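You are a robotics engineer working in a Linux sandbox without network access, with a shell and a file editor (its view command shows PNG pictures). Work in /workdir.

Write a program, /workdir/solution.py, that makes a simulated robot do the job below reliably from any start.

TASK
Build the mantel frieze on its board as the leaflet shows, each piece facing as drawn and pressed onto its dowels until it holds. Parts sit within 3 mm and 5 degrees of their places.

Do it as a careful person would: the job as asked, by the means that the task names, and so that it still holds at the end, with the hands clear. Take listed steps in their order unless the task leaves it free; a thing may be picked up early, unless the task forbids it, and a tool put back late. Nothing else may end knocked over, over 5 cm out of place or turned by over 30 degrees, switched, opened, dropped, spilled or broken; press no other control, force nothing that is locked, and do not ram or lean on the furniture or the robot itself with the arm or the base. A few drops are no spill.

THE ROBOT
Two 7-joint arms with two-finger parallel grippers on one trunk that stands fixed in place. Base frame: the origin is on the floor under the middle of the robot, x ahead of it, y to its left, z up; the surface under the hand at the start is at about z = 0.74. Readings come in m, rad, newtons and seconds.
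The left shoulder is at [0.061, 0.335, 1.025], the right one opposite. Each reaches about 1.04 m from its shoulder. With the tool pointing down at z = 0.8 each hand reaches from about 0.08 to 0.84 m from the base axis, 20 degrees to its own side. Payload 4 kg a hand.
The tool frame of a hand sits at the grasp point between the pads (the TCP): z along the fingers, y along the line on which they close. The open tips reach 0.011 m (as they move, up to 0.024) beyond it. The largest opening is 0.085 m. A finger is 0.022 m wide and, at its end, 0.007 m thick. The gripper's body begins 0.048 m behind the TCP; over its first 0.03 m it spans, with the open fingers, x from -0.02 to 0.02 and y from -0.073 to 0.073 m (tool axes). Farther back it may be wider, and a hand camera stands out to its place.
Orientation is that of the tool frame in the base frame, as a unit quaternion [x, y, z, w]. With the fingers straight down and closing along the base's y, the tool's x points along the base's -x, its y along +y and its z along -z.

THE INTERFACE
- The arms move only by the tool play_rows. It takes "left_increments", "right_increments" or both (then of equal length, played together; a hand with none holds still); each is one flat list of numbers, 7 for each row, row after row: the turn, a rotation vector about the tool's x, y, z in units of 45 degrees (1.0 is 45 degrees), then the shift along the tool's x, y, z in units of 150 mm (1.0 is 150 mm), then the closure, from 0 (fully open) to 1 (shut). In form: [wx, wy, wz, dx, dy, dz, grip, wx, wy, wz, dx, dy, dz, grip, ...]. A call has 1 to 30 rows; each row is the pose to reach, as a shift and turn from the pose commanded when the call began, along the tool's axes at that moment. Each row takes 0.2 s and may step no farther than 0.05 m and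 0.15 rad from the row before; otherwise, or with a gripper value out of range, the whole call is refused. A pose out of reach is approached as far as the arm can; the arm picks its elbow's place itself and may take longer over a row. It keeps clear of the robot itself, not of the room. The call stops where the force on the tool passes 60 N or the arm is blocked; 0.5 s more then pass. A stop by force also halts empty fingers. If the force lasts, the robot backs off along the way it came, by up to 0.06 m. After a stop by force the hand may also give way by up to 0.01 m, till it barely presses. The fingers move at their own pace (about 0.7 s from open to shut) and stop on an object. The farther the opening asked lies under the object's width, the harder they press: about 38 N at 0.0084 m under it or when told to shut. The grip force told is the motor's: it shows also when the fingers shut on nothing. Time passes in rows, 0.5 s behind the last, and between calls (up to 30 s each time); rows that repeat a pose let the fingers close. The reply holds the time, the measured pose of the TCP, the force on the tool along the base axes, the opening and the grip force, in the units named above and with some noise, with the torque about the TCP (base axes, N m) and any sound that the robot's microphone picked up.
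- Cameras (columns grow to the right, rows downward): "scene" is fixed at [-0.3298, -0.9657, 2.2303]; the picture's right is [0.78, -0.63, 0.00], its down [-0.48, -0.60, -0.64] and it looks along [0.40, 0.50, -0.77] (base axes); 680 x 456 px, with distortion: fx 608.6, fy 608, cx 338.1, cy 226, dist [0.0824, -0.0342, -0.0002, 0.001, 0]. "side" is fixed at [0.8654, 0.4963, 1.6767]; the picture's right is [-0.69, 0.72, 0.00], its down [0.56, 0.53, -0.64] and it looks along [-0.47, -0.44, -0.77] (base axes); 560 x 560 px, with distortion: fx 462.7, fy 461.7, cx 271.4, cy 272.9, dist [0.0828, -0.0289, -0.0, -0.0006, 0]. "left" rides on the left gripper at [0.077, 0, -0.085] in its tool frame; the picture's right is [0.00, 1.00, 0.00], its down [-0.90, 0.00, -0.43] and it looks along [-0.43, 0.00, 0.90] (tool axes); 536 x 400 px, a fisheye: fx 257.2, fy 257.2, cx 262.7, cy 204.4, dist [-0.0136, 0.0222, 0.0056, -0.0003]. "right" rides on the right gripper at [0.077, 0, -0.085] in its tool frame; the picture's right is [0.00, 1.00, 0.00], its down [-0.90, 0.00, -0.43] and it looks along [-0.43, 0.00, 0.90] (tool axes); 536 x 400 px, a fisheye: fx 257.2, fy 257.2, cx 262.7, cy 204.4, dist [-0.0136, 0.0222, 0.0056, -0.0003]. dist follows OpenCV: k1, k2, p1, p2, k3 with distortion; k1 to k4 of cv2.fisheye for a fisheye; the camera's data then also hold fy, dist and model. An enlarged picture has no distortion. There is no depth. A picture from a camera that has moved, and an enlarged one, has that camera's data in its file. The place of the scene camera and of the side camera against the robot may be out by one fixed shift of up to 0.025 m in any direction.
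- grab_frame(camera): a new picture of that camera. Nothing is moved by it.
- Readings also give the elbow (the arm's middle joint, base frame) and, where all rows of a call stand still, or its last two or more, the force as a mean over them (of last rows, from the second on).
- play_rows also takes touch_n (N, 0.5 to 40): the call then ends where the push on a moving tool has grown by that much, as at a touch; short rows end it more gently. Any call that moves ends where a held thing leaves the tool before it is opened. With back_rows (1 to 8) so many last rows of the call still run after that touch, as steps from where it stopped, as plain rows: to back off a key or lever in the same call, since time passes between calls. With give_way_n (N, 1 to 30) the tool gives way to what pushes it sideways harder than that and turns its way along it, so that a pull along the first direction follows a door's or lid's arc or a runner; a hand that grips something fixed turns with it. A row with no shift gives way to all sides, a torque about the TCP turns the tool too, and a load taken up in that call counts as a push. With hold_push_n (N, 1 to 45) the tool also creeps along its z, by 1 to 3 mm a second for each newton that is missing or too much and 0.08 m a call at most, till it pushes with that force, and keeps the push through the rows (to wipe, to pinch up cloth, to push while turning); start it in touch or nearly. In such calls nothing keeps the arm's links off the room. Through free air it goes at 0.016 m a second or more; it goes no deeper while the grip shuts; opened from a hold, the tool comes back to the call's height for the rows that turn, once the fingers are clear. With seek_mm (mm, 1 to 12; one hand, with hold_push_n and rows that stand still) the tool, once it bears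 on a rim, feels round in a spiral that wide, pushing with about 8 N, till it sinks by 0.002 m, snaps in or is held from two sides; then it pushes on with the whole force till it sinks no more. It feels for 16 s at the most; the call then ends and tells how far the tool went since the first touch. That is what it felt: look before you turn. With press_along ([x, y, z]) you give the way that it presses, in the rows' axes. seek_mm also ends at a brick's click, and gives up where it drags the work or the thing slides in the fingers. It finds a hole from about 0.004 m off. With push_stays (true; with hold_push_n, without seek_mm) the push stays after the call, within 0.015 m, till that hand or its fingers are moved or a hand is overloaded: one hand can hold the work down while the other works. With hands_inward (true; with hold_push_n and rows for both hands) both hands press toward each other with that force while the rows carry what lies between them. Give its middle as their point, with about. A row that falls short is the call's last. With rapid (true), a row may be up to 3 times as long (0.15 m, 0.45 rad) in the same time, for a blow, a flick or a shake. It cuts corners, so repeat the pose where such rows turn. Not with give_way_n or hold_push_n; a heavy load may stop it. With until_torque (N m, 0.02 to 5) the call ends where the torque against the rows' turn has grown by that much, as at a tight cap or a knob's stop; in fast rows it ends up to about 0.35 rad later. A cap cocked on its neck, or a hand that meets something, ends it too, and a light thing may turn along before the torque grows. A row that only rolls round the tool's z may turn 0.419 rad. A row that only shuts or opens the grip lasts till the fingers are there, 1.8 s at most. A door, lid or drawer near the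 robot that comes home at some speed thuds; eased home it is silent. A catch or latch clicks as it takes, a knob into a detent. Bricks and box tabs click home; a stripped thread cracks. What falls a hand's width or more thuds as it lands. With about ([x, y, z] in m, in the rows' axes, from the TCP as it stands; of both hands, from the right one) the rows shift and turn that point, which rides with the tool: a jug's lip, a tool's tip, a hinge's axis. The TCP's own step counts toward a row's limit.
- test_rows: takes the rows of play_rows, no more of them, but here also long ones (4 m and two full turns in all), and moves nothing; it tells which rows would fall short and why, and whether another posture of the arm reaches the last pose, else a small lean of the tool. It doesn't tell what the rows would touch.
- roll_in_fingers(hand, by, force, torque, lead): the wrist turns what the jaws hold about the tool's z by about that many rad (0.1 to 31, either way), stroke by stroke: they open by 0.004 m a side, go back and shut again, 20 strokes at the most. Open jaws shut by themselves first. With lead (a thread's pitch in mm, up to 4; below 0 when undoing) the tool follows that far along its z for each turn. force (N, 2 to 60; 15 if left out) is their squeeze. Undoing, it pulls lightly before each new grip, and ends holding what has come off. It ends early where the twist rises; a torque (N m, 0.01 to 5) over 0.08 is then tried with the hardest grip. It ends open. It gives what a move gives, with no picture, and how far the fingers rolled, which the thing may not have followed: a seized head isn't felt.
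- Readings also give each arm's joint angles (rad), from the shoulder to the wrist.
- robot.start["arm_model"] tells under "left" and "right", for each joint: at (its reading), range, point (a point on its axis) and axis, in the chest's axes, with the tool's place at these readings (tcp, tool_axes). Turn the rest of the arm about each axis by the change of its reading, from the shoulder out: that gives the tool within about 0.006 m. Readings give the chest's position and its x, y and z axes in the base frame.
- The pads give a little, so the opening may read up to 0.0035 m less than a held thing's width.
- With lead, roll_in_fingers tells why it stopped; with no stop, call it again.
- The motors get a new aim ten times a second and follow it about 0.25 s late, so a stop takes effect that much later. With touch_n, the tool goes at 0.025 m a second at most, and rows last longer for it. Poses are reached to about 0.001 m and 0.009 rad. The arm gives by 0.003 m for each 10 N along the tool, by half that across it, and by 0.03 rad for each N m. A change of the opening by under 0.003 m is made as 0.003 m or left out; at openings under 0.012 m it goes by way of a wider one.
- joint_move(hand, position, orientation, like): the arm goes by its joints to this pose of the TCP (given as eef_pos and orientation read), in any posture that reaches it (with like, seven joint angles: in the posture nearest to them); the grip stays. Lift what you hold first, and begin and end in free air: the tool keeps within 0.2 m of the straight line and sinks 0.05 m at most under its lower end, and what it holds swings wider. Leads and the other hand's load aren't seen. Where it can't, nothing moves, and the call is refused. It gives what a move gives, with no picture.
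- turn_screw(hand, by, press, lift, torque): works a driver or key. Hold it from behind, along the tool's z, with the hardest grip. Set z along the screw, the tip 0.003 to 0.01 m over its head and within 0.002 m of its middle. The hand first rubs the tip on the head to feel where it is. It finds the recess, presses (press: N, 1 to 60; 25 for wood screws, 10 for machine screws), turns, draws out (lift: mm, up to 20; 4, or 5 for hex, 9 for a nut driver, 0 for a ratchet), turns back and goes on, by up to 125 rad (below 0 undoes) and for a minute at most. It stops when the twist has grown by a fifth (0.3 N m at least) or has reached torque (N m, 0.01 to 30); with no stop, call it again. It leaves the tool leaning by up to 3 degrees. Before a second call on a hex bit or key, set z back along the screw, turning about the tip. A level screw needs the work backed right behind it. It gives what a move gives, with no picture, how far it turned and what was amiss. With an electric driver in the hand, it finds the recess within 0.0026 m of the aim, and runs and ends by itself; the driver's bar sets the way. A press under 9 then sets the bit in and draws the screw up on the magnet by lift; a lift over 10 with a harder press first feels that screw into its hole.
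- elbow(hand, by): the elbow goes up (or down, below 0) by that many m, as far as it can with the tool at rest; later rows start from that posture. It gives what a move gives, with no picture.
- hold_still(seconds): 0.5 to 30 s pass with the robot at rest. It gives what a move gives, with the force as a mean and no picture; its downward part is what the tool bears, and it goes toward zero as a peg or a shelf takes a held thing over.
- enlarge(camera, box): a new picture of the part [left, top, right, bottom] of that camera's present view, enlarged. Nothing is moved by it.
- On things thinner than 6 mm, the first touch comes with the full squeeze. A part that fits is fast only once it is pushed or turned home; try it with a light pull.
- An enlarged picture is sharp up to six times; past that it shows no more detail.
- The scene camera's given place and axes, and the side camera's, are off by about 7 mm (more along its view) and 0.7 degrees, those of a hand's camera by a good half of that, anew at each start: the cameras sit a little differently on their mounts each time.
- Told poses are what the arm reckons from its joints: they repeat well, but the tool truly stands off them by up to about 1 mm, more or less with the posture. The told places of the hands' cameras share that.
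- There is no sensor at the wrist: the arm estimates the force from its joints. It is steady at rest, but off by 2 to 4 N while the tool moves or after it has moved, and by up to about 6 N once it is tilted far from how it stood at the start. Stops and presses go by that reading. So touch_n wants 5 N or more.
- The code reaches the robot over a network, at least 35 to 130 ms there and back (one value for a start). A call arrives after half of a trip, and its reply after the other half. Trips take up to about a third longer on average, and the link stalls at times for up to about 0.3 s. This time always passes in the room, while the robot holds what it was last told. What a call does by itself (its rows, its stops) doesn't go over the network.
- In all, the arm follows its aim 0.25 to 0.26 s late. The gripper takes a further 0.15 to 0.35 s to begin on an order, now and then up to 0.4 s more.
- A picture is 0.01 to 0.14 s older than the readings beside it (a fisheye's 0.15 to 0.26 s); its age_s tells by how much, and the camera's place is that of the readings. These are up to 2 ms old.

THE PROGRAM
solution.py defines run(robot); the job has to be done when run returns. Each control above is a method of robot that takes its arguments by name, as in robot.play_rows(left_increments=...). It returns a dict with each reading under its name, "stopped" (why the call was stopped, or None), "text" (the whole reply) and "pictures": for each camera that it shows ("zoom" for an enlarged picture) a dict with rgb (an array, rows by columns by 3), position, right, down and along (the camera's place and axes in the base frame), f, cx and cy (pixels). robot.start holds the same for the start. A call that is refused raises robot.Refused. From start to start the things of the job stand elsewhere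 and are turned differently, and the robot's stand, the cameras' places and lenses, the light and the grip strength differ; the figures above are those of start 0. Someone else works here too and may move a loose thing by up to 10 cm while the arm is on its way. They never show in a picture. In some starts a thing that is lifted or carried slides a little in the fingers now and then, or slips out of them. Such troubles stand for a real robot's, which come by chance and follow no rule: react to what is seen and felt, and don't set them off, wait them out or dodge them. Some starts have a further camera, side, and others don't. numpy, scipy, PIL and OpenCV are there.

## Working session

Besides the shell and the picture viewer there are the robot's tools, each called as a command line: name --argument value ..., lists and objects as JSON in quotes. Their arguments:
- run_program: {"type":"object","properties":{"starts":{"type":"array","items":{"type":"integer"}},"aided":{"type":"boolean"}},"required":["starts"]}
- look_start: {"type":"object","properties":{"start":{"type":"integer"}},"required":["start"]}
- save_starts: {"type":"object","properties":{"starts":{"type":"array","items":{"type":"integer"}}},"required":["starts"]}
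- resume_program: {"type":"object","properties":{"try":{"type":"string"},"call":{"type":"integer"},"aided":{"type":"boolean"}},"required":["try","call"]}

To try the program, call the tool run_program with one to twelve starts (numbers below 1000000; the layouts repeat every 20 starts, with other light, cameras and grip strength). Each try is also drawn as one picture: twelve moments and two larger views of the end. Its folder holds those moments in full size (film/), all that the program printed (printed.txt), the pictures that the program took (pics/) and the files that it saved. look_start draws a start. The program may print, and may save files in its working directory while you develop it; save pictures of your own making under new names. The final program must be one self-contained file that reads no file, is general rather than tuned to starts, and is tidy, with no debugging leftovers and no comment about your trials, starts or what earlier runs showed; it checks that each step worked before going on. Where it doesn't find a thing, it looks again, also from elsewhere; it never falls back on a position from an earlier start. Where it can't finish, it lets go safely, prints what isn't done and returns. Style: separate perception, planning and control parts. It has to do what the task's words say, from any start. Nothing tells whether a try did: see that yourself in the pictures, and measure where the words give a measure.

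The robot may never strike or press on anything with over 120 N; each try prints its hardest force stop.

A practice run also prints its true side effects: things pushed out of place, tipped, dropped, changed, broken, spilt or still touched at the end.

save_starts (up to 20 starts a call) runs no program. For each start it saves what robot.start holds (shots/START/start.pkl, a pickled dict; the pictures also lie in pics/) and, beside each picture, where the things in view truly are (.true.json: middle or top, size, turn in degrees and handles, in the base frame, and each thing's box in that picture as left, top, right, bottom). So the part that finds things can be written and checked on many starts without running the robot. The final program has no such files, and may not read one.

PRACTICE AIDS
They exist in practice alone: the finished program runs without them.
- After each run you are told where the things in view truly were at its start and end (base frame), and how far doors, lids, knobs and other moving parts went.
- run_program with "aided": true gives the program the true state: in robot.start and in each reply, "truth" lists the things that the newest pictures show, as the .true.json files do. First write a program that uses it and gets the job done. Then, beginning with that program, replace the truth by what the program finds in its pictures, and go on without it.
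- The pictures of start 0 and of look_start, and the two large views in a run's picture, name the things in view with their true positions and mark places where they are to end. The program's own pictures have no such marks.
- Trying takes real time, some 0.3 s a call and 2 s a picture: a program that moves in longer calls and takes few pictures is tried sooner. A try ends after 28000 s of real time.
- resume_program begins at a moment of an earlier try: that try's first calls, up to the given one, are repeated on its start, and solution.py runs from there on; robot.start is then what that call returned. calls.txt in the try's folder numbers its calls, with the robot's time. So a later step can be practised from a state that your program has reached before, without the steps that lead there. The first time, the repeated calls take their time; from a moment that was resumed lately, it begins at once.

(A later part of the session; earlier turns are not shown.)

```bash
cd /workdir; cat src/45_plan.py
```

```text
# ======================================================================================
# Planning, part 2: grips, and the moves that bring a piece to its place
# ======================================================================================

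FINGER_SLACK = 8 * MM       # the fingers open this much wider than the piece
LIFT = shift(z=46 * MM)     # every grip must also be in reach this far up
STAND_OFF = shift(z=-0.1)   # along the tool: from where a hand comes in to take over from the other
STEEPEST = 62 * DEG         # the most that a gripping hand may lean
CLEAR_SIGHT = np.array([-np.sin(7 * DEG), 0, np.cos(7 * DEG)])      # from the camera, past the fingers
VIEWING_ATTITUDES = np.array([hand_pose((0, 0, 0), yaw * DEG, pitch * DEG) @ turn(EX, roll * DEG)
                              for yaw in range(0, 360, 15) for pitch in range(-57, 44, 10)
                              for roll in range(-40, 41, 10)])


def tilt_of(tools):
    return np.arccos(np.clip(-tools[..., 2, 2], -1, 1))


def fingertips_on(point, yaw, pitch):
    """The tool's pose when its shut fingertips bear on this point of a level face."""
    tool = hand_pose((0, 0, 0), yaw, pitch)
    return shift(*point - tool[:3, :3] @ (0.011 * np.sign(pitch), 0, finger_reach(0.0))) @ tool


class Grips:
    """The ways to hold one kind of piece: tool poses in the piece's frame, widths and costs."""

    def __init__(self, kind):
        self.groups, poses, costs = [], [], []
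        for axis, extra in kind.pinches.items():
            width = kind.high[axis] - kind.low[axis]
            tools, cost = self._across(kind, axis, width)
            if not len(tools):
                continue
            throat = finger_reach(width) - (0.052 if width < 0.035 else 0.046)
            knuckles = (-0.019, -width / 2, -0.06), (0.019, width / 2, throat)
            palm = Boxes([(np.eye(4), [*hand_boxes(width)[6:], knuckles])])
            free = palm.gaps(tools, Boxes([(np.eye(4), kind.boxes)]), 5 * MM) > 3 * MM
            self.groups.append((width, len(poses) + np.arange(free.sum())))
            poses.extend(tools[free])
            costs.extend(cost[free] + extra)
        self.poses, self.costs = np.array(poses), np.array(costs)
        self.widths = np.concatenate([np.full(len(members), width) for width, members in self.groups])

    @staticmethod
    def _across(kind, axis, width):
        """Grips that close along this axis; they cost more the less they cover and the farther off centre."""
        closing, first, second = np.roll(np.eye(3), -axis, 0)
        low, high = np.clip(kind.boxes[0], -0.06, 0.06)
        low[axis] = high[axis] = kind.middle[axis]
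        face = np.array(list(itertools.product(*[np.arange(a + 0.5 * MM, b, MM) if b > a else [a]
                                                 for a, b in zip(low, high)])))
        floors = np.unique([-rest[2, :3].round(6) + 0.0 for rest in kind.all_rests], axis=0)
        angles, gaps = np.arange(0, 360, 10), [1.7, 5.5, 10, 18, 27]        # gaps: under the fingertips
        offsets = [0] if kind is ROSETTE else [0, 3.5, -3.5, 7, -7, 12, -12, 18, -18]
        if kind.is_long:
            angles, gaps = np.arange(0, 360, 7.5), gaps + [8.7, 14, 29]
            offsets = [0, 6, -6, 12, -12, 19, -19, 27, -27]
        tools, costs = [], []
        for angle, offset in itertools.product(angles * DEG, offsets):
            along = np.cos(angle) * first + np.sin(angle) * second
            across = np.cross(closing, along)
            line = (low + high) / 2 + offset * MM * across
            drops = [((kind.hull.corners @ down).max() - line @ down - 0.011 * abs(across @ down), down)
                     for down in floors if along @ down > np.cos(STEEPEST)]
            depths = {round((drop - gap * MM) / (along @ down), 4) for drop, down in drops for gap in gaps}
            for depth in depths:
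                tip = line + depth * along
                behind = (tip - face) @ along
                held = (np.abs((face - tip) @ across) < 0.011) & (behind > 0) & (behind < 0.036)
                if held.sum() < (70 if kind.is_long else 40):
                    continue
                lever = face[held].mean(0) - kind.middle
                cost = (2.0 * max(1 - held.sum() / 240, 0) ** 1.5
                        + (lever[1] / 0.016 if kind.is_long else np.linalg.norm(lever) / 0.018) ** 2)
                for side in (1, -1) if cost < 2.5 else ():
                    axes = np.c_[side * across, side * closing, along]
                    tools.append(pose(axes, tip - finger_reach(width) * along))
                    costs.append(cost + 2.5 * (held.sum() < 70))
        return np.array(tools), np.array(costs)


class Move:
    """One arm takes a piece from one pose to another: a slot, a spot on the table, or the other hand."""

    def __init__(self, piece, arm, start, hold, width, goal, slot):
        self.piece, self.arm, self.start, self.goal, self.slot = piece, arm, start, goal, slot
        self.hold, self.width = hold, width     # the tool's pose in the piece's frame; the width gripped
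        self.onward = None                      # the other hand's move


class Planner:
    """Chooses grips, moves and poses of the hands, from the scene as it is believed to be."""

    REGRIP_COST = 2.5

    def __init__(self, scene, arms):
        self.scene, self.arms = scene, arms
        self.grips = {kind: Grips(kind) for kind in LEAFLET_ORDER}
        self.failures = []      # (arm, tool pose) that did not work

    def _other(self, arm):
        return self.arms[1 - self.arms.index(arm)]

    def _strain(self, arm, tools, lifts=(np.eye(4), LIFT)):
        """The arm's strain at these poses, and a penalty near those that have failed."""
        strain = np.mean([arm.reach.strain(lift @ tools) for lift in lifts], 0)
        for failed, tool in self.failures:
            if failed is arm:
                strain = strain + 2.0 * ((np.linalg.norm(tools[..., :3, 3] - tool[:3, 3], axis=-1) < 0.03)
                                         & ((tools[..., :3, :3] * tool[:3, :3]).sum((-1, -2)) > 2.85))
        return strain

    def _rate(self, grips, places, obstacles=None, easy_tilt=38 * DEG):
        """Cost of each arm and grip at each of these poses, which differ only by level moves."""
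        costs = np.full((len(places), len(self.arms), len(grips.poses)), np.inf, np.float32)
        for width, members in grips.groups:
            hand = Boxes([(np.eye(4), hand_boxes(width, FINGER_SLACK))])
            tools = places[0] @ grips.poses[members]
            clear = hand.lowest(tools) > self.scene.table_height + 1.0 * MM
            members = members[clear & (tilt_of(tools) < STEEPEST)]
            tools = np.array(places)[:, None] @ grips.poses[members]
            cost = np.stack([self._strain(arm, tools) for arm in self.arms], 1)
            cost += (tilt_of(tools[0]) / easy_tilt) ** 2
            if obstacles is not None:
                in_reach = np.isfinite(cost).any(1)
                gaps = np.zeros(in_reach.shape)
                gaps[in_reach] = hand.gaps(tools[in_reach], obstacles, 5 * MM)
                cost += np.where(gaps < 1.0 * MM, np.inf, 0.5 * (1 - gaps / (5 * MM)) ** 2)[:, None]
            costs[:, :, members] = cost
        return costs.reshape(len(places), -1)

    def _spots(self, piece, obstacles):
        """Free spots on the table: some that both arms reach best, some roomy ones near the piece,
        and for a strip those in the narrow lanes straight ahead."""
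        points = Grid(self.scene.table_outline.min(0), self.scene.table_outline.max(0), 0.015,
                      self.scene.table_height + 0.008).points.reshape(-1, 3)
        local = np.einsum("pni,nij->pnj", points[:, None] - obstacles.middles, obstacles.axes)
        room = np.linalg.norm(np.maximum(np.abs(local) - obstacles.halves, 0), axis=2).min(1)
        room = np.minimum(room, self.scene.inside_table(points) - 0.015)
        stretch = np.array([np.hypot(*(points - arm.reach.shoulder).T[:2]) for arm in self.arms])
        detour = np.linalg.norm(points - piece.middle, axis=1)
        wishes = [(stretch.max(0), 0.04, 0.03), (stretch.max(0), 0.07, 0.05),
                  (detour + np.abs(stretch.min(0) - 0.5), 0.07, 0.07)]
        if piece.kind.is_long:
            wishes.append((np.abs(points[:, 1]), 0.02, 0.014))
        spots = []
        for order, least, spacing in wishes:
            order = np.where(room > least, order, np.inf)
            for _ in range(12):
                best = order.argmin()
                if np.isfinite(order[best]):
                    spots.append((points[best], 1.5 * detour[best] + max(0.08 - room[best], 0) / 0.06))
                    order[np.linalg.norm(points - points[best], axis=1) < spacing] = np.inf
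        return spots

    def _stages(self, piece, obstacles, rests):
        """Poses to set a piece down in, with their costs: one pair of arrays for each way to rest."""
        kind, spots = piece.kind, self._spots(piece, obstacles)
        body, yaws = Boxes([(np.eye(4), kind.boxes)]), heading(self.scene.board) + np.arange(12) * 30 * DEG
        for rest in rests if spots else ():
            places = np.array([shift(*spot[:2], self.scene.table_height) @ turn(EZ, yaw) @ rest
                               for spot, _ in spots for yaw in yaws])
            corners = np.swapaxes(places[:, :3, :3] @ kind.hull.corners.T, 1, 2) + places[:, None, :3, 3]
            on_table = self.scene.inside_table(corners).min(1) > 0.015
            free = on_table & (body.gaps(places, obstacles, 0.02) > 0.012)
            if free.any():
                yield places[free], np.repeat([extra for _, extra in spots], 12)[free]

    def clearance(self, arm, places):
        """Room round the hand that lets go of its load at each of these poses."""
        hand = Boxes([(np.eye(4), hand_boxes(arm.width, FINGER_SLACK))])
        return hand.gaps(places @ arm.hold, self.scene.obstacles(without=arm.load), 5 * MM)

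    def resting_place(self, arm):
        """A pose on the table in which the arm can leave its load as it now holds it, or None."""
        piece, hand = arm.load, Boxes([(np.eye(4), hand_boxes(arm.width, FINGER_SLACK))])
        tools = np.array(piece.kind.all_rests) @ arm.hold
        rest = piece.kind.all_rests[np.argmin(tilt_of(tools) + np.maximum(-hand.lowest(tools), 0) / (5 * MM))]
        for places, costs in self._stages(piece, self.scene.obstacles(without=piece), [rest]):
            tools = places @ arm.hold
            costs = costs + self._strain(arm, tools) + 0.4 * turn_between(arm.aim, tools)
            costs[self.clearance(arm, places) < 3 * MM] = np.inf
            if np.isfinite(costs.min()):
                return places[costs.argmin()]
        return None

    def _takings(self, piece, obstacles):
        """Cost of each arm and grip at the piece as it lies, with a row for each of its symmetries."""
        grips = self.grips[piece.kind]
        costs = [self._rate(grips, [piece.pose @ symmetry], obstacles) for symmetry in piece.kind.symmetries]
        return np.concatenate(costs) + np.tile(grips.costs, len(self.arms))

    def _move(self, piece, takings, choice, goal, slot=None):
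        grips = self.grips[piece.kind]
        arm, grip = divmod(choice, len(grips.poses))
        start = piece.pose @ piece.kind.symmetries[takings[:, choice].argmin()]
        return Move(piece, self.arms[arm], start, grips.poses[grip], grips.widths[grip], goal, slot)

    def crowding(self, piece):
        """The loose pieces that lie close to this one, the closest first."""
        body = Boxes([(np.eye(4), piece.kind.boxes)])
        gaps = {other: body.gaps(piece.pose[None], Boxes([(other.pose, other.kind.boxes)]), 0.06)[0]
                for other in self.scene.loose if other is not piece}
        return sorted((other for other in gaps if gaps[other] < 0.04), key=gaps.get)

    def move_aside(self, piece, crowded):
        """A move that leaves the piece on the table, well away from the crowded one, or None."""
        obstacles, grips = self.scene.obstacles(without=piece), self.grips[piece.kind]
        takings, rest = self._takings(piece, obstacles), piece.kind.nearest_rest(piece.pose)
        room = [(crowded.pose, [(crowded.kind.low - 0.03, crowded.kind.high + 0.03)])]
        for places, extras in self._stages(piece, self.scene.obstacles(piece, room), [rest]):
            extras = extras + 0.4 * turn_between(piece.pose, places)
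            best = np.argsort((self._rate(grips, places) + takings.min(0)).min(1) + extras)[:20]
            costs = self._rate(grips, places[best], obstacles) + takings.min(0) + extras[best, None]
            stage, choice = np.unravel_index(costs.argmin(), costs.shape)
            if np.isfinite(costs[stage, choice]):
                return self._move(piece, takings, choice, places[best[stage]])
        return None

    def next_move(self, piece):
        """The first move of the cheapest way to bring the piece to a free slot, or None."""
        kind, obstacles = piece.kind, self.scene.obstacles(without=piece)
        grips = self.grips[kind]
        gripping = np.tile(grips.costs, len(self.arms))
        ends = [(self.scene.board @ slot @ symmetry, slot)
                for slot in self.scene.free_slots(kind) for symmetry in kind.symmetries]
        takings = self._takings(piece, obstacles)
        at_end = self._rate(grips, [end for end, _ in ends], obstacles, 25 * DEG)
        first, last = takings.min(0), at_end.min(0)
        direct = (first + last).argmin()
        cost = first[direct] + last[direct]
        if cost > self.REGRIP_COST + first.min() + (last + gripping).min():
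            rest = kind.nearest_rest(piece.pose)
            further = kind.rests if rest[2, 2] < -0.5 else [kind.rests[0], rest]
            for rests, count in ((kind.rests[:1], 1), (further, 3)):
                staged = self._by_stages(piece, obstacles, rests, count, first, last, cost)
                if staged:
                    return self._move(piece, takings, *staged)
                if np.isfinite(cost):
                    break
        if not np.isfinite(cost):
            return None
        return self._move(piece, takings, direct, *ends[at_end[:, direct].argmin()])

    def _by_stages(self, piece, obstacles, rests, count, first, last, ceiling):
        """First grip and first stage of the best way by up to so many stages, if it beats the ceiling.

        Grips at a stage are only checked against the obstacles once a best way leads through it."""
        grips = self.grips[piece.kind]
        gripping = np.tile(grips.costs, len(self.arms)).astype(np.float32)
        groups = list(self._stages(piece, obstacles, rests))
        if not groups:
            return None
        stages, extras = map(np.concatenate, zip(*groups))
        costs = np.concatenate([self._rate(grips, places) for places, _ in groups])
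        extras = extras + self.REGRIP_COST
        checked = set()
        while len(checked) < 150:
            onward, levels = last, []
            for _ in range(count):
                from_stage = (costs + (gripping + onward)).min(1) + extras
                levels.append((onward, from_stage))
                onward = np.minimum(last, (costs + from_stage[:, None].astype(np.float32)).min(0))
            choice = grip = (first + onward).argmin()
            if not first[choice] + onward[choice] < ceiling - 1e-3:
                return None
            chain = []
            for onward, from_stage in levels[::-1]:
                stage = (costs[:, grip] + from_stage).argmin()
                if last[grip] <= costs[stage, grip] + from_stage[stage]:
                    break
                chain.append(stage)
                grip = (costs[stage] + gripping + onward).argmin()
            if checked.issuperset(chain):
                return choice, stages[chain[0]]
            for stage in set(chain) - checked:
                costs[stage] = self._rate(grips, [stages[stage]], obstacles)[0]
                checked.add(stage)
        return None

    def handover(self, piece):
        """A move that stands a toppled piece up by passing it from hand to hand, or None.
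        A strip that lies upside down is first laid on its side."""
        kind, obstacles = piece.kind, self.scene.obstacles(without=piece)
        grips, takings = self.grips[kind], self._takings(piece, obstacles)
        if piece.pose[2, 2] > 0.7 or not np.isfinite(takings).any():
            return None
        rest = kind.rests[1] if kind.is_long and piece.pose[2, 2] < -0.7 else kind.rests[0]
        for places, extras in self._stages(piece, obstacles, [rest]):
            some = np.argsort(self._rate(grips, places).min(1) + extras)[:150:5]
            leavings = self._rate(grips, places[some], obstacles) + extras[some, None]
            first, last = takings.min(0).reshape(2, -1), leavings.min(0).reshape(2, -1) + grips.costs
            ways = [(*way, giver) for giver, arm in enumerate(self.arms)
                    for way in self._meetings(kind, arm, first[giver], last[1 - giver], obstacles)]
            if ways:
                _, give, take, symmetry, meeting, giver = min(ways, key=lambda way: way[0])
                move = self._move(piece, takings, giver * len(grips.poses) + give, meeting)
                stage = some[leavings[:, (1 - giver) * len(grips.poses) + take].argmin()]
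                move.onward = Move(piece, self.arms[1 - giver], meeting, symmetry @ grips.poses[take],
                                   grips.widths[take], places[stage] @ inverse(symmetry), None)
                return move
        return None

    def _meetings(self, kind, giver, first, last, obstacles):
        """Pairs of grips that keep clear of each other, each as (cost, the giver's grip, the taker's grip,
        the symmetry that this goes with, the piece's pose in the air)."""
        grips, taker, table = self.grips[kind], self._other(giver), self.scene.table_height
        body = Boxes([(np.eye(4), kind.boxes)])
        spots = np.array([shift(x, 0, table + 0.17) @ turn(EZ, yaw)
                          for x in (0.38, 0.45, 0.52) for yaw in np.arange(24) * 15 * DEG])
        gives = np.argsort(first)[:np.isfinite(first).sum()]
        for give in gives[::len(gives) // 80 + 1]:
            giving = Boxes([(grips.poses[give], hand_boxes(grips.widths[give], FINGER_SLACK))])
            for (width, members), symmetry in itertools.product(grips.groups, kind.symmetries):
                members = members[np.isfinite(last[members])]
                tools = symmetry @ grips.poses[members]
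                gaps = Boxes([(np.eye(4), hand_boxes(width, FINGER_SLACK))]).gaps(tools, giving, 0.02)
                costs = np.where(gaps > 8 * MM, last[members] - gaps / 0.01, np.inf)
                if not np.isfinite(costs).any():
                    continue
                holds = grips.poses[give], tools[costs.argmin()]
                places = spots @ tipped_onto(holds[0][:3, 2] + holds[1][:3, 2]) @ shift(*-kind.middle)
                hands = [(giver, places @ holds[0]), (taker, places @ holds[1])]
                apart = sum(arm.reach.wrist(tool)[:, 1] * arm.side for arm, tool in hands)
                strain = sum(self._strain(arm, tool, (np.eye(4),)) + arm.reach.strain(tool @ STAND_OFF)
                             for arm, tool in hands)
                room = np.minimum(body.gaps(places, obstacles, 0.1), body.lowest(places) - table)
                strain = np.where((apart > 0.25) & (room > 0.03), strain - 4 * apart - 15 * room, np.inf)
                if np.isfinite(strain).any():
                    yield (first[give] + costs.min() + strain.min(), give, members[costs.argmin()], symmetry,
                           places[strain.argmin()])

    def _slides(self, piece, obstacles, height):
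        """Level ways, with their costs, along which a piece that is held down at this height can be slid
        without tipping over or meeting anything; each way is an array of shifts."""
        kind, body = piece.kind, Boxes([(np.eye(4), piece.kind.boxes)])
        for direction in np.c_[circle(1, 24), np.zeros(24)] @ turn(EZ, heading(self.scene.board))[:3, :3].T:
            footing = ((kind.high - kind.low) / 2 / (np.abs(direction @ piece.pose[:3, :3]) + 1e-6)).min()
            way = np.array([shift(*direction * length) for length in np.arange(11) * 0.01])
            gaps = body.gaps(way @ piece.pose, obstacles, 0.04)
            inside = np.array([self.scene.inside_table(apply(place, kind.hull.corners)).min()
                               for place in way @ piece.pose])
            free = (gaps > min(gaps[0], 5 * MM) - 0.3 * MM) & (inside > min(inside[0], 0.015) - 0.3 * MM)
            for end in (3, 6, 10):
                if footing > 0.6 * height and free[:end + 1].all():
                    gripping = self._takings(Piece(kind, way[end] @ piece.pose), obstacles).min()
                    yield min(gripping, 10) + 0.1 * end - gaps[end] / 0.02, way[:end + 1]

    def drag(self, piece):
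        """Arm, pose and shift for shut fingertips to slide a piece to where it can be gripped, or None."""
        obstacles, hand = self.scene.obstacles(without=piece), Boxes([(np.eye(4), hand_boxes(0.0))])
        top = np.r_[piece.middle[:2], apply(piece.pose, piece.kind.hull.corners)[:, 2].max()]
        tools = np.array([fingertips_on(top, yaw * DEG, pitch * DEG)
                          for yaw in range(0, 360, 15) for pitch in range(-50, 51, 10)])
        slides = self._slides(piece, obstacles, top[2] - self.scene.table_height)
        for _, way in sorted(slides, key=lambda slide: slide[0]):
            room = np.min([hand.gaps(step @ shift(z=-3 * MM) @ tools, obstacles, 0.01) for step in way], 0)
            costs = np.array([self._strain(arm, tools) + self._strain(arm, way[-1] @ tools)
                              for arm in self.arms])
            costs += np.where(room > 2 * MM, (tilt_of(tools) / (25 * DEG)) ** 2 - room / 0.01, np.inf)
            arm, best = np.unravel_index(costs.argmin(), costs.shape)
            if np.isfinite(costs[arm, best]):
                return self.arms[arm], tools[best], way[-1]
        return None

    def press_pose(self, piece, offset):
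        """Arm and pose whose shut fingertips bear on the crown of a piece that is home, or None."""
        kind, hand = piece.kind, Boxes([(np.eye(4), hand_boxes(0.0))])
        tools, costs = [], []
        for yaw, pitch, aside in itertools.product(np.arange(24) * 15 * DEG, np.arange(-40, 41, 8) * DEG,
                                                   np.array([0, 2, 4, 6]) * MM):
            if not pitch or aside <= 2 * MM:
                point = kind.crown + np.r_[offset, 0] + kind.away * aside * EX
                tools.append(piece.pose @ fingertips_on(point, yaw, pitch))
                costs.append((pitch / (20 * DEG)) ** 2 + 0.3 * bool(pitch) + aside / 0.01)
        tools = np.array(tools)
        gaps = hand.gaps(tools, self.scene.obstacles(without=piece), 4 * MM)
        clear = hand.gaps(shift(z=2 * MM) @ tools, Boxes([(piece.pose, kind.boxes)]), 2 * MM) > 1.0 * MM
        costs = np.where(clear & (gaps > 1.2 * MM), costs + (1 - gaps / (4 * MM)) ** 2, np.inf)
        costs = np.array([costs + self._strain(arm, tools) + 3 * np.linalg.norm(arm.aim[:3, 3] - piece.middle)
                          + 0.4 * turn_between(arm.aim, tools) for arm in self.arms])
        arm, best = np.unravel_index(costs.argmin(), costs.shape)
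        return (self.arms[arm], tools[best]) if np.isfinite(costs[arm, best]) else None

    def viewpoint(self, arm, target, distance, sight=-EZ, attitude=None, wide=None):
        """Cost and pose of a hand that sees the target from about that distance and direction.

        It may be asked to keep near an attitude, or to lay the picture's width along a line."""
        tools = VIEWING_ATTITUDES.copy()
        sights = tools[:, :3, :3] @ CLEAR_SIGHT
        tools[:, :3, 3] = target - distance * sights - tools[:, :3, :3] @ arm.mount[:3, 3]
        costs = (self._strain(arm, tools, (np.eye(4),)) + 2 * np.linalg.norm(target - arm.reach.shoulder)
                 + (np.arccos(np.clip(sights @ unit(np.asarray(sight)), -1, 1)) / (14 * DEG)) ** 2)
        costs += 0.4 * turn_between(arm.aim, tools) if attitude is None else 2 * turn_between(attitude, tools)
        if wide is not None:
            costs += 12 * (1 - (tools[:, :3, 1] @ wide) ** 2)
        order = np.argsort(costs)[:min(300, np.isfinite(costs).sum())]
        hand = Boxes([(np.eye(4), hand_boxes(arm.opening))])
        obstacles = self._obstacles_for(arm) if self._other(arm).load else self.scene.obstacles()
        free = order[hand.gaps(tools[order], obstacles, 0.03) > 0.025]
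        return (costs[free[0]], tools[free[0]]) if len(free) else (np.inf, None)

    def clear_above(self, arm):
        """The lowest pose straight over the hand's at which the fingers can open and shut freely."""
        hand = Boxes([(np.eye(4), [box for opening in np.linspace(0, max(arm.width, arm.opening), 5)
                                   for box in hand_boxes(opening)[:4]])])
        tools = np.array([shift(z=height) @ arm.aim for height in np.arange(0, 0.1, 0.005)])
        free = hand.gaps(tools, self.scene.obstacles(), 0.01) > 0.006
        return tools[free.argmax() if free.any() else -1]

    def _obstacles_for(self, arm):
        """The things on the table, and the other hand."""
        other = self._other(arm)
        room = hand_boxes(other.opening) + np.array([-0.015, 0.015])[:, None]
        return self.scene.obstacles(arm.load, [(other.aim, room)])

    def route(self, arm, goal):
        """Rows that lead straight up, across just over everything on the way, and straight down."""
        carried = [(inverse(arm.hold), arm.load.kind.boxes)] if arm.load else []
        widths = (arm.width,) if arm.load else (arm.width, arm.opening)
        body = Boxes([(np.eye(4), hand_boxes(width)) for width in widths] + carried)
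        obstacles = self._obstacles_for(arm)
        way = arm.reach.sweep(arm.aim, goal, arm.joints[6])
        lowest = body.lowest(np.array(way))
        best, best_gap = None, -np.inf
        for floor in self.scene.table_height + np.array([0.04, 0.052, 0.066, 0.085, 0.12, 0.18, 0.28, 0.33]):
            across = [arm.reach.pulled_in(shift(z=max(floor - low, 0)) @ tool)
                      for tool, low in zip(way, lowest)]
            dense = across[:1] + [tool for a, b in zip(across, across[1:]) for tool in straight(a, b, 0.012)]
            gap = body.gaps(np.array(dense), obstacles, 0.011).min()
            if gap > best_gap + 1e-4:
                best, best_gap = across, gap
            if gap > 0.0105:
                break
        rows = straight(arm.aim, best[0], 0.015) + best[:1]
        for a, b in zip(best, best[1:]):
            rows += straight(a, b, 0.045, turn_step=0.14)
        return rows + best[-1:] + straight(best[-1], goal, 0.015)
```

```bash
cd /workdir; cat src/20_parts.py src/25_scene.py; cat hooks.py
```

```text
# ======================================================================================
# The kit and the leaflet (sizes in mm).  The board's frame lies in the middle of its face,
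# x toward the cornice, y along the frieze, z up.  A piece's frame lies in its underside,
# between its dowel holes, and is parallel to the board's when the piece is in its place.
# ======================================================================================

BOARD_HALF = np.array([89.0, 215.0])
BOARD_THICKNESS = 18.0
FENCE_WIDTH = 14.0          # the board lies loose between four fences
FENCE_LEVEL = -4.0
DOWEL_HEIGHT = 8.1
HOME_HEIGHT = 0.4           # of the underside of a piece that is pressed home
THICK_DOWEL, THIN_DOWEL = 3.8, 2.85
LEAFLET_WIDTH = 425.0
COLUMNS = (180.0, 60.0, -60.0, -180.0)


def rectangle(half_a, half_b, middle=0.0):
    return np.array([(-1, -1), (1, -1), (1, 1), (-1, 1)]) * (half_a, half_b) + (middle, 0)


def add_bevelled_bar(shape, half_x, height, bevel, middle=0.0):
    outline = rectangle(half_x, 24, middle)
    top = rectangle(half_x - bevel, 24 - bevel, middle)
    shape.add_loft([ring(outline, 2, 0), ring(outline, 2, height - bevel), ring(top, 2, height)])


def grooved_block_shape():
    shape, outline = Shape(), [(-24, 0), (24, 0)]
    for y in (16, 0, -16):
        ridge = [(y + 8, 10.5), (y + 4, 14), (y - 4, 14)]
        outline += ridge
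        section = [(y - 8, 0), (y + 8, 0), *ridge, (y - 8, 10.5)]
        shape.solids.append(Convex(np.vstack([ring(section, 0, -35), ring(section, 0, 24)])))
    outline.append((-24, 10.5))
    shape.add_loft([ring(outline, 0, -35), ring(outline, 0, 24)], caps=(True, False), solid=False)
    add_bevelled_bar(shape, 5.5, 17, 0.5, middle=29.5)
    x, y, z = shape.edges[:, :3].T / MM
    shape.edges = shape.edges[(np.abs(x - 24) > 0.01) | (z > 10.5)]     # the cap has no seam
    return shape


def rosette_shape():
    shape = Shape()
    section = [(21, 0), (21, 10.4), (19.5, 13), (17.5, 13), (15.5, 10), (12.5, 10), (10.8, 12.5),
               (9, 12.5), (7, 10.3), (5, 13.3)]
    rings = [ring(circle(radius, 32), 2, z) for radius, z in section]
    shape.add_loft(rings, solid=False)
    shape.solids.append(Convex(np.vstack([rings[0], ring(circle(21, 32), 2, 10)])))
    shoulder = np.abs(shape.edges[:, 2] - 10.4 * MM) < 0.01 * MM
    shape.edges[shoulder, 12] = 0       # rounded: it only shows in outline
    return shape


def toothed_strip_shape():
    shape = Shape()
    add_bevelled_bar(shape, 6.5, 16, 0.7)
    for y in np.arange(-20, 21, 8):
        shape.add_loft([ring(circle(3.55, 16) + (y, 11.5), 0, -16.5),
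                        ring(circle(2.2, 16) + (y, 11.5), 0, -6.5)], caps=(True, False))
    return shape


def tall_block_shape():
    shape = Shape()
    outline = [(-24, 0), (24, 0), (24, 31), (21, 34), (-21, 34), (-24, 31)]
    shape.add_loft([ring(outline, 0, -7), ring(outline, 0, 7)])
    return shape


def strip_shape(top):
    """A long strip, from the (x, z) points of its upper side in order of rising x."""
    shape, length = Shape(), BOARD_HALF[1]
    outline = [(0, top[0][0])] + [(z, x) for x, z in top] + [(0, top[-1][0])]
    shape.add_loft([ring(outline, 1, -length), ring(outline, 1, length)], solid=False)
    for (x0, z0), (x1, z1) in zip(top, top[1:]):
        if x1 > x0:
            section = [(0, x0), (0, x1), (z0, x0), (z1, x1)]
            shape.solids.append(Convex(np.vstack([ring(section, 1, -length), ring(section, 1, length)])))
    return shape


class Kind:
    """One kind of piece: its shape, its dowel holes, and the places it takes on the board."""

    def __init__(self, name, shape, boxes, downs, pinches, crown, holes, dowel, row, columns,
                 turns=1, away=0, is_dark=False):
        self.name, self.shape, self.dowel, self.is_dark = name, shape, dowel, is_dark
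        self.pinches = pinches                          # axes to close the fingers on, with costs
        self.crown = np.array(crown) * MM               # where to press it home
        self.boxes = np.array(boxes, float) * MM        # (low, high) corners; the first is gripped
        self.low, self.high = self.boxes[:, 0].min(0), self.boxes[:, 1].max(0)
        self.middle = (self.low + self.high) / 2
        self.hull = Convex(shape.corners)
        self.holes = np.array(holes, float)
        self.slots = [shift(row * MM, y * MM, HOME_HEIGHT * MM) for y in columns]
        self.symmetries = [turn(EZ, 2 * np.pi * k / turns) for k in range(turns)]
        self.away = away        # along x, the side that is clear of neighbours when it goes on
        self.is_long = self.high[1] > 0.1
        self.rests = [self.resting_on(down) for down in downs]      # upright comes first
        self.all_rests = [rest @ symmetry for rest in self.rests for symmetry in self.symmetries]
        for hole in self.holes:
            rim = ring(circle(dowel + 0.3, 16) + hole, 2, 0)
            for a, b in zip(rim, np.roll(rim, -1, 0)):
                shape.add_edge(a, b, -EZ, -EZ, True)

    def resting_on(self, down):
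        """The piece's pose with this direction down and its middle over the origin of a level top."""
        tipped = tipped_onto(down)
        return shift(*-apply(tipped, self.middle)[:2], -apply(tipped, self.hull.corners)[:, 2].min()) @ tipped

    def cover(self, place):
        """About the area of table that it covers in this pose."""
        return 0.8 * ConvexHull(apply(place, self.hull.corners)[:, :2]).volume

    def nearest_rest(self, place):
        return max(self.all_rests, key=lambda rest: rest[2, :3] @ place[2, :3])

    def settled(self, place, height):
        """The pose nearest to this one in which the piece rests on a level top at that height."""
        rest = self.nearest_rest(place)
        return shift(*apply(place, self.middle)[:2], height) @ turn(EZ, heading(place @ inverse(rest))) @ rest


QUARTER_ROUND = [(4 - 12 * np.cos(a), 14 + 12 * np.sin(a)) for a in np.arange(7) * 15 * DEG]
CORNICE_TOP = [(-15, 38), (-3, 38), (-3, 40), (0, 40), (2, 43), (9, 47), (11, 52), (15, 52)]

GROOVED = Kind("grooved block", grooved_block_shape(),
               boxes=[((-35, -24, 0), (35, 24, 11)), ((-35, -24, 0), (35, 24, 14)),
                      ((24, -24, 0), (35, 24, 17))],
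               downs=[-EZ, (-0.05, 0, 1), EY, -EY], pinches={1: 0, 0: 0.3, 2: 1.5}, crown=(0, 0, 14),
               holes=[(-18, 0), (18, 0)], dowel=THICK_DOWEL, row=-7.7, columns=COLUMNS)
ROSETTE = Kind("rosette", rosette_shape(),
               boxes=[((-21, -7, 0), (21, 7, 10.5)), ((-19.5, -19.5, 0), (19.5, 19.5, 13.3))],
               downs=[-EZ, EZ], pinches={0: 0, 2: 1.5}, crown=(0, 0, 13.3),
               holes=[(0, 0)], dowel=THICK_DOWEL, row=-7.7, columns=(120, 0, -120), turns=12,
               is_dark=True)
BAND = Kind("dark band", strip_shape([(-7, 21), (-6, 22), (6, 22), (7, 21)]),
            boxes=[((-7, -215, 0), (7, 215, 22))],
            downs=[-EZ, EX, EZ], pinches={0: 0, 2: 0.5}, crown=(0, 0, 22),
            holes=[(0, -120), (0, 120)], dowel=THIN_DOWEL, row=-50.3, columns=(0,), turns=2, away=-1,
            is_dark=True)
TOOTHED = Kind("toothed strip", toothed_strip_shape(),
               boxes=[((-6.5, -24, 0), (6.5, 24, 16)), ((-16.5, -24, 8), (0, 24, 15))],
               downs=[-EZ, EZ, EX, EY, -EY], pinches={1: 0, 0: 1.5, 2: 1}, crown=(0, 0, 16),
               holes=[(0, -14), (0, 14)], dowel=THIN_DOWEL, row=-64.4, columns=COLUMNS, away=-1)
MOULDING = Kind("rounded moulding", strip_shape(QUARTER_ROUND + [(8, 26)]),
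                boxes=[((-8, -215, 0), (8, 215, 17.5)), ((-6.5, -215, 0), (8, 215, 22)),
                       ((-3, -215, 0), (8, 215, 26))],
                downs=[-EZ, EX, -EX], pinches={0: 0, 2: 1.5}, crown=(4.5, 0, 26),
                holes=[(0, -150), (0, 150)], dowel=THIN_DOWEL, row=36.0, columns=(0,), away=1)
TALL = Kind("tall block", tall_block_shape(),
            boxes=[((-7, -24, 0), (7, 24, 31)), ((-7, -22, 0), (7, 22, 34))],
            downs=[-EZ, EX, EZ, EY], pinches={1: 0, 0: 0.3, 2: 0.3}, crown=(0, 0, 34),
            holes=[(0, -14), (0, 14)], dowel=THIN_DOWEL, row=51.6, columns=COLUMNS, turns=2, away=1)
CORNICE = Kind("cornice", strip_shape(CORNICE_TOP),
               boxes=[((-15, -215, 0), (15, 215, 38)), ((-3, -215, 0), (15, 215, 46)),
                      ((8, -215, 0), (15, 215, 52))],
               downs=[-EZ, EX, -EX], pinches={0: 0, 2: 3}, crown=(13, 0, 52),
               holes=[(0, -120), (0, 120)], dowel=THICK_DOWEL, row=74.2, columns=(0,), away=1)

LEAFLET_ORDER = (GROOVED, ROSETTE, BAND, TOOTHED, MOULDING, TALL, CORNICE)
SMALL_KINDS = tuple(kind for kind in LEAFLET_ORDER if not kind.is_long)
LONG_KINDS = tuple(kind for kind in LEAFLET_ORDER if kind.is_long)
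DOWELS = np.array([(*(slot[:2, 3] / MM + hole), kind.dowel)
                   for kind in LEAFLET_ORDER for slot in kind.slots for hole in kind.holes])


def board_outline():
    shape, corners = Shape(), ring(rectangle(*BOARD_HALF), 2, 0)
    for a, b in zip(corners, np.roll(corners, -1, 0)):
        shape.add_edge(a, b, EZ, unit(np.cross(b - a, EZ)), spacing=2.5 * MM)
    return shape


BOARD_OUTLINE = board_outline()
BOARD_BOX = np.array([(*-BOARD_HALF, -BOARD_THICKNESS), (*BOARD_HALF, 0)]) * MM
FENCE_BOXES = [BOARD_BOX + np.array([(-x, -y, 0), (x, y, FENCE_LEVEL)]) * MM
               for x, y in np.eye(2) * FENCE_WIDTH]


# The robot's trunk in the base frame, and the hand in its tool frame.

TRUNK_BOX = np.array([(-0.2, -0.42, 0.0), (0.13, 0.42, 1.6)])
MAX_OPENING = 0.0853


def finger_reach(opening):
    """How far the fingertips stand beyond the TCP: they swing on links as they close."""
    return np.sqrt(0.0575 ** 2 - (opening / 2 - 0.0055) ** 2) - 0.033


def hand_boxes(opening, slack=0.0):
    """(low, high) corners of boxes round the hand; the slack is room for the fingers to open by."""
    inner, outer, tip = opening / 2, (opening + slack) / 2, finger_reach(opening)
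    fingers = [((-half_width, near, tip - back), (half_width, far, tip - front))
               for thickness, front, back, half_width in ((0.0072, 0, 0.007, 0.011),
                                                          (0.0145, 0.007, 0.038, 0.011),
                                                          (0.0400, 0.038, 0.073, 0.019))
               for near, far in ((inner, outer + thickness), (-outer - thickness, -inner))]
    return np.array(fingers + [((-0.020, -0.073, -0.110), (0.020, 0.073, -0.048)),      # links
                               ((-0.040, -0.042, -0.250), (0.040, 0.042, -0.105)),      # body
                               ((-0.057, -0.018, -0.130), (-0.035, 0.018, -0.087)),     # plug
                               ((0.040, -0.015, -0.130), (0.100, 0.015, -0.090)),       # camera
                               ((0.035, -0.049, -0.182), (0.088, 0.049, -0.146)),       # bracket
                               ((-0.052, -0.052, -0.360), (0.052, 0.052, -0.250))])     # wrist


# ======================================================================================
# The scene: what is believed to be where
# ======================================================================================

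class Piece:
    """One piece of the kit; its score tells how well the pictures bore it out."""

    def __init__(self, kind, place, score=0.0):
        self.kind, self.pose, self.score = kind, place, score
        self.slot = None        # its place on the board, once it sits there
        self.holds = False      # pressed home
        self.inspected = False  # identified from close by
        self.askew = False      # it has fallen, and does not rest flat on the table

    @property
    def middle(self):
        return apply(self.pose, self.kind.middle)

    def distance_to(self, point):
        return self.kind.hull.distance(apply(inverse(self.pose), point))

    def outline_points(self):
        return apply(self.pose, self.kind.shape.edges[::25, :3])

    def blockers(self, margin=0.5 * MM):
        return [(self.pose, self.kind.hull, margin)]


class Scene:
    """The table, the board, the leaflet's stand and the pieces, in the base frame."""

    def __init__(self):
        self.table_height = 0.74
        self.table_outline = None
        self.board = None
        self.stand = []         # (frame, box) round the leaflet's stand, if it was seen
        self.pieces = []
        self.blocked = []       # (frame, boxes) where a load has met something unknown
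        self.is_stale = False   # something has moved, and it is not known where to

    @property
    def loose(self):
        return [piece for piece in self.pieces if piece.slot is None]

    @property
    def placed(self):
        return [piece for piece in self.pieces if piece.slot is not None]

    def free_slots(self, kind):
        return [slot for slot in kind.slots if not any(piece.slot is slot for piece in self.pieces)]

    def surplus(self, kind):
        return sum(piece.kind is kind for piece in self.pieces) - len(kind.slots)

    def forget(self, pieces):
        self.pieces = [piece for piece in self.pieces if piece not in pieces]

    def set_board(self, board):
        self.board = board
        for piece in self.placed:
            piece.pose = board @ piece.slot

    def inside_table(self, points):
        """How far these points lie inside the table's edge."""
        corners = self.table_outline
        sides = unit(np.roll(corners, -1, 0) - corners)
        inward = np.c_[-sides[:, 1], sides[:, 0]]
        return (np.asarray(points)[..., :2] @ inward.T - (corners * inward).sum(1)).min(-1)

    def obstacles(self, without=None, further=()):
        """Boxes round everything that stands on the table."""
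        groups = [(np.eye(4), [TRUNK_BOX]), *self.stand, *self.blocked, *further]
        if self.board is not None:
            dowels = [((x - r, y - r, 0), (x + r, y + r, DOWEL_HEIGHT)) for x, y, r in DOWELS]
            groups.append((self.board, [BOARD_BOX, *FENCE_BOXES, *np.array(dowels) * MM]))
        groups += [(piece.pose, piece.kind.boxes) for piece in self.pieces if piece is not without]
        return Boxes(groups)

    def stand_blockers(self):
        return [(frame, Convex(box_corners(*box)), 2 * MM) for frame, boxes in self.stand for box in boxes]

    def fixed_blockers(self):
        board = [(self.board, Convex(box_corners(*box)), 2 * MM) for box in (BOARD_BOX, *FENCE_BOXES)]
        return board + self.stand_blockers() + self.blockers(self.placed, 2 * MM)

    @staticmethod
    def blockers(pieces, margin=0.5 * MM):
        return [blocker for piece in pieces for blocker in piece.blockers(margin)]

    def near(self, piece, distance):
        """The other pieces that come within about this distance of it."""
        return [other for other in self.pieces if other is not piece
                and min(piece.distance_to(other.middle), other.distance_to(piece.middle)) < distance]




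# ---------------- development only ----------------
import pickle,time,os,traceback
np.set_printoptions(precision=4,suppress=True,linewidth=170)
def tw(T): return ' '.join(f'{v:.1f}' for v in to_twist(T)*[1e3,1e3,1e3,57.3,57.3,57.3])
class Counter:
    def __init__(s,robot): s.r=robot; s.n=0; s.start=robot.start; s.Refused=robot.Refused; s.last=robot.start; s.truth=None
    def __getattr__(s,k):
        def f(**a):
            r=getattr(s.r,k)(**a); s.n+=1
            if 'time' in r and 'left_eef_pos' in r: s.last=r
            if r.get('stopped') or r.get('heard'): log('   !',str(r.get('stopped')).replace('the force on the tool changed by as much as was asked; the commanded pose now lies on the row\'s line, as far along as the tool got','touch'),r.get('heard'))
            if k=='joint_move': log('   joint_move',a['hand'],r[a['hand']+'_joint angles'])
            return r
        return f
T0=time.time(); ROBOT=None; VIEWS=[]
def log(*a):
    with open('log.txt','a') as f: print(f'[{ROBOT.n} {ROBOT.last["time"]:.0f}s {time.time()-T0:.0f}]',*a,file=f)
def hook(owner,name,after=None,before=None):
    old=owner[name] if isinstance(owner,dict) else getattr(owner,name)
    def new(*a,**k):
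        if before: before(*a,**k)
        r=old(*a,**k)
        if after: after(r,*a,**k)
        return r
    owner.__setitem__(name,new) if isinstance(owner,dict) else setattr(owner,name,new)
G=globals()
def ki(k): return LEAFLET_ORDER.index(k)
def rest_i(p): return [i for i,r in enumerate(p.kind.rests) if any(np.allclose(r@s,p.kind.nearest_rest(p.pose)) for s in p.kind.symmetries)][0]
def pname(p): return f'{p.kind.name[:4]}{rest_i(p)}({p.middle[0]:.3f},{p.middle[1]:.3f},{heading(p.pose@inverse(p.kind.nearest_rest(p.pose)))/DEG:.0f}) {p.score:.2f}'+(f' ASKEW z{p.middle[2]:.3f} up{p.pose[2,:3].round(2)}' if p.askew else '')
def state(job):
    sc=job.scene
    return dict(scene=(sc.table_height,sc.table_outline,sc.board,sc.stand),focus=job.focus,
        pieces=[(ki(p.kind),p.pose,p.score,None if p.slot is None else [i for i,s in enumerate(p.kind.slots) if s is p.slot][0],p.holds,p.inspected,p.askew) for p in sc.pieces],
        arms=[{k:v for k,v in a.__dict__.items() if k not in('reach','load','lens','home')} for a in job.body.arms])
def restore(job,st):
    sc=job.scene; sc.table_height,sc.table_outline,sc.board,sc.stand=st['scene']; job.focus=st['focus']
    for k,T,score,slot,holds,insp,*rest in st['pieces']:
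        p=Piece(LEAFLET_ORDER[k],T,score); p.slot=None if slot is None else p.kind.slots[slot]; p.holds,p.inspected=holds,insp; p.askew=bool(rest and rest[0]); sc.pieces.append(p)
    for a,d in zip(job.body.arms,st['arms']): d.pop('home',0); a.__dict__.update(d)
def on_look(v,body,arm,*a,**k):
    v.call=ROBOT.n; VIEWS.append(dict(call=ROBOT.n,arm=arm.name,state=state(JOB),camera=v.camera,tool=v.tool,f=v.f,cx=v.centre[0],cy=v.centre[1],jpg=cv2.imencode('.png',v.rgb,[cv2.IMWRITE_PNG_COMPRESSION,1])[1],load=[JOB.scene.pieces.index(x.load) if x.load else None for x in body.arms]))
    with open('views.pkl','ab') as f: pickle.dump(VIEWS.pop(),f)
hook(Body,'look',on_look)
hook(G,'solve_mount',lambda r,views,fits,m,b: log('mount',tw(inverse(m)@r[0]),'board',tw(r[1]),f'rms {r[2]:.2f}',[len(f.matches[0].points)//2 for f in fits]))
hook(G,'refresh',lambda r,sc,*a,**k: log('refresh',[sum(p.kind is k for p in sc.loose) for k in LEAFLET_ORDER],', '.join(map(pname,r))))
LAST={}
hook(G,'read_profile',lambda r,p,*a: log('profile',pname(p),f'share {r:.2f}'))
hook(G,'read_holes',lambda r,sc,v,p: log('holes',v.call,r,pname(p),'was',LAST['was']),lambda sc,v,p: LAST.update(was=pname(p)))
hook(G,'fit_on_table',lambda r,*a,**k: LAST.update(fit=r))
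hook(G,'fit_freely',lambda r,*a,**k: LAST.update(fit=r))
hook(G,'search_window',lambda r,sc,maps,kind,c,*a: log('  window',c,r and f'{r.support:.2f} {r.evidence:.3f} {tw(r.pose)}'))
hook(G,'add_fallen',lambda r,sc,views,kind,point,outward=EY: log('SEARCH',[v.call for v in views],ki(kind),tuple(point.round(3).tolist()),tuple(outward.round(2).tolist()),'->',r and pname(r)))
hook(G,'track',lambda r,sc,v,p: log('track',r,f'{LAST["fit"].support:.2f}',tw(inverse(LAST['p'])@LAST['fit'].pose)),lambda sc,v,p: LAST.update(p=p.pose))
hook(G,'board_in_view',lambda r,sc,v,guess,focus,*a,**k: LAST.update(b=LAST.get('b','')+' B '+tw(shift(*-focus)@r@inverse(guess)@shift(*focus))))
def on_held(r,sc,views,p,tool,search):
    d=inverse(sc.board)@r.pose; s=min(p.kind.slots,key=lambda s:abs(s[1,3]-d[1,3])); d=min((inverse(s)@d@y for y in p.kind.symmetries),key=lambda d:abs(heading(d)))
    slide=inverse(tool)@r.pose@inverse(p.pose)@tool
    if np.linalg.norm(slide[:3,3])>3*MM or turn_between(np.eye(4),slide)>3.5*DEG: SLIDES.append(ROBOT.n)
    log(f'  held {r.support:.2f} slide',tw(slide),'| at',tw(d),'|',LAST.pop('b',''))
hook(G,'locate_held',on_held)
hook(Planner,'next_move',lambda m,pl,p: m and log(f'MOVE {p.kind.name} {m.arm.name} w{m.width*1e3:.0f} tilt {tilt_of(m.start@m.hold)/DEG:.0f}/{tilt_of(m.goal@m.hold)/DEG:.0f}', 'to',m.goal[:3,3].round(3),'slot' if m.slot is not None else 'stage','q',m.arm.joints[:3]))
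def on_play(r,body,arm,path,pressing=False,**k):
    m=to_twist(inverse(path[-1])@arm.pose)
    if r and not pressing and len(path)>6 and (np.linalg.norm(m[:3])>4*MM or np.linalg.norm(m[3:])>2*DEG):
        log('   MISS',arm.name,tw(inverse(path[-1])@arm.pose),'goal',path[-1][:3,3],'z',path[-1][:3,2],'x',path[-1][:3,0],'post',np.array(arm.reach.posture(path[-1])),'q',arm.joints,ROBOT.last['text'][:220].replace('\n',' | '))
hook(Body,'play',on_play)
def on_glide(r,body,arm,path,pressing=False,**k):
    if pressing and len(path)>1: LAST['push']=LAST.get('push','')+f' {arm.pose[2,3]*1e3:.1f}:{arm.force[0]:.0f},{arm.force[1]:.0f},{arm.force[2]:.0f}'
hook(Body,'play',on_glide)
hook(Handler,'push',lambda r,h,arm,tool: log('  push',h.body.snapped,arm.name,f'tilt {tilt_of(tool)/DEG:.0f} z0 {tool[2,3]*1e3:.1f}',LAST.pop('push','')))
hook(Handler,'slide_on',lambda r,h,arm,goal: log('  slide',LAST['push'].count(':')>1 and (STUCK.append(ROBOT.n) or 'STUCK') or '',LAST.pop('push','')),lambda h,arm,goal: LAST.pop('push',''))
hook(G,'board_rise',lambda r,*a: (log(f'  board rise {r*1e3:.1f}'),SETBACKS.append((ROBOT.n,f'redo {r*1e3:.0f}'))))
hook(Planner,'move_aside',lambda m,pl,p,c: log('ASIDE',pname(p),m and (m.arm.name,m.goal[:3,3].round(3),round(heading(m.goal)/DEG))))
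STUCK=[]
hook(Planner,'drag',lambda r,pl,p: (log('DRAG',pname(p),r and (r[0].name,tw(r[1]),tw(r[2]))),SETBACKS.append((ROBOT.n,'drag'))))
hook(Handler,'drag',lambda r,h,p: log('  dragged',LAST.pop('push','')))
hook(Planner,'handover',lambda m,pl,p: log('HANDOVER',pname(p),m and (m.arm.name,f'w{m.width*1e3:.0f}/{m.onward.width*1e3:.0f}',tw(m.goal),'holds',tw(m.hold),'|',tw(m.onward.hold),'to',tw(m.onward.goal))))
hook(Handler,'grasp',lambda r,h,arm,*a: h.body.other(arm).load and log('  both hold',arm.width,arm.force,h.body.other(arm).force))
hook(Handler,'release',before=lambda h,arm: log('  release',LAST.pop('push','')))
hook(Handler,'pick',lambda r,h,m: log(f'  picked w{m.arm.width*1e3:.1f}',m.arm.force))
def checkpoint(job,kind):
    pickle.dump(state(job),open(f'state{ROBOT.n}.pkl','wb')); log('== checkpoint',kind.name)
hook(Job,'move_one',before=checkpoint)
hook(Scout,'take_bearings',lambda r,s,*a: SETBACKS.append(''.join(str(sum(p.kind is k for p in s.scene.loose)) for k in LEAFLET_ORDER)))
hook(Scout,'survey_again',lambda r,s,*a: SETBACKS.append((ROBOT.n,'survey')))
SETBACKS=[]; SLIDES=[]
def short(t): return t.replace('the ','').replace(' of fingers','')[:60]
hook(Setback,'__init__',lambda r,s,*a: (log('SETBACK',*a),SETBACKS.append((ROBOT.n,short(str(a[0]))))))
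hook(GiveUp,'__init__',lambda r,s,*a: (log('GIVEUP',*a),SETBACKS.append((ROBOT.n,'GIVEUP',short(str(a[0]))))))
def guarded(old):
    def new(*a,**k):
        try: return old(*a,**k)
        except (ValueError,IndexError,cv2.error) as e: log(traceback.format_exc()); SETBACKS.append((ROBOT.n,'CRASH',repr(e))); raise
    return new
Job.step=guarded(Job.step); Job.recover=guarded(Job.recover)
SEEK=None; RESUME=None; DROPS=0; DROP_KINDS=range(7); STOP=None; TIMES=1; ROLL=(0,0); WHEN=(0.2,1)
def dropping_carry(self,arm,goal,old=Handler.carry):
    k=ki(arm.load.kind); key=('dropped',len(self.scene.placed))
    if k in DROP_KINDS and RNG.random()<DROPS and LAST.get(key,0)<TIMES and np.abs((inverse(self.scene.board)@goal)[:2,3]).max()<0.2 and abs((inverse(self.scene.board)@goal)[0,3])<0.085 and goal[2,2]>0.99:
        LAST[key]=LAST.get(key,0)+1
        path=self.planner.route(arm,goal@arm.hold); n=max(2,int(len(path)*RNG.uniform(*WHEN)))
        if ROLL[1]:
            self.body.play(arm,path[:n]); P=arm.aim@inverse(arm.hold); m=apply(P,arm.load.kind.middle); a=RNG.uniform(*ROLL)*DEG*RNG.choice([-1,1])
            R=shift(*m)@turn(P[:3,1],a)@shift(*-m)@arm.aim; low=Boxes([(np.eye(4),hand_boxes(arm.width+0.02))]).lowest(R[None])[0]
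            R=shift(z=max(0,self.scene.table_height+0.06-low))@R; self.body.glide(arm,R); path=[R]*8; n=4
        self.body.play(arm,path[:max(n-3,1)]); piece,arm.load=arm.load,None
        part=path[max(n-3,1):n+3]; part=straight(arm.aim,part[0],0.045)+part[1:]; rows=np.reshape(arm.rows(part),(-1,7)); rows[1:,6]=max(0,1-(arm.width+0.02)/MAX_OPENING)
        self.body._move(arm,part[-1],False,'play_rows',**{arm.name+'_increments':rows.ravel().tolist()})
        piece.pose=arm.pose@inverse(arm.hold); arm.opening=arm.width+0.008; self.body.glide(arm,shift(z=0.03)@arm.aim)
        raise Setback('TEST DROP '+piece.kind.name[:4])
    old(self,arm,goal)
def on_route(rows,pl,arm,goal):
    body=Boxes([(np.eye(4),hand_boxes(arm.width))]+([(inverse(arm.hold),arm.load.kind.boxes)] if arm.load else []))
    g=body.gaps(np.array(rows),pl.scene.obstacles(arm.load),0.01)
    if g.min()<0.002: log('   ROUTE gap',(g*1e3).round().astype(int)); SETBACKS.append((ROBOT.n,f'gap {g.min()*1e3:.0f}')) if g[2:-2].size and g[2:-2].min()<0 else 0
hook(Planner,'route',on_route)
Handler.carry=dropping_carry
def run(robot):
    global ROBOT,JOB,RNG
    ROBOT=Counter(robot); RNG=np.random.default_rng()
    if RESUME:
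        first=pickle.load(open(f'/workdir/runs/{RESUME[0]}/start.pkl','rb')); ROBOT.start=first; ROBOT.n=RESUME[1]
    pickle.dump(dict(ROBOT.start),open('start.pkl','wb'))
    JOB=Job(ROBOT)
    if RESUME: restore(JOB,pickle.load(open(f'/workdir/runs/{RESUME[0]}/state{RESUME[1]}.pkl','rb')))
    if STOP: JOB.missing=lambda old=JOB.missing: old() if len(old())>18-STOP else []
    try:
        if SEEK: JOB.scout.seek(Piece(LEAFLET_ORDER[SEEK[0]],shift(*SEEK[1:3],0.74)@turn(EZ,SEEK[3]*DEG)))
        try: JOB.build()
        except GiveUp: pass
        JOB.clear_hands()
    except Exception as e: print(traceback.format_exc()[-2500:]); SETBACKS.append(('CRASH',repr(e)))
    print(f'{time.time()-T0:.0f}s END',sum(p.holds for p in JOB.scene.pieces),'hold;',SETBACKS,'slides',SLIDES,'stuck',STUCK)
```

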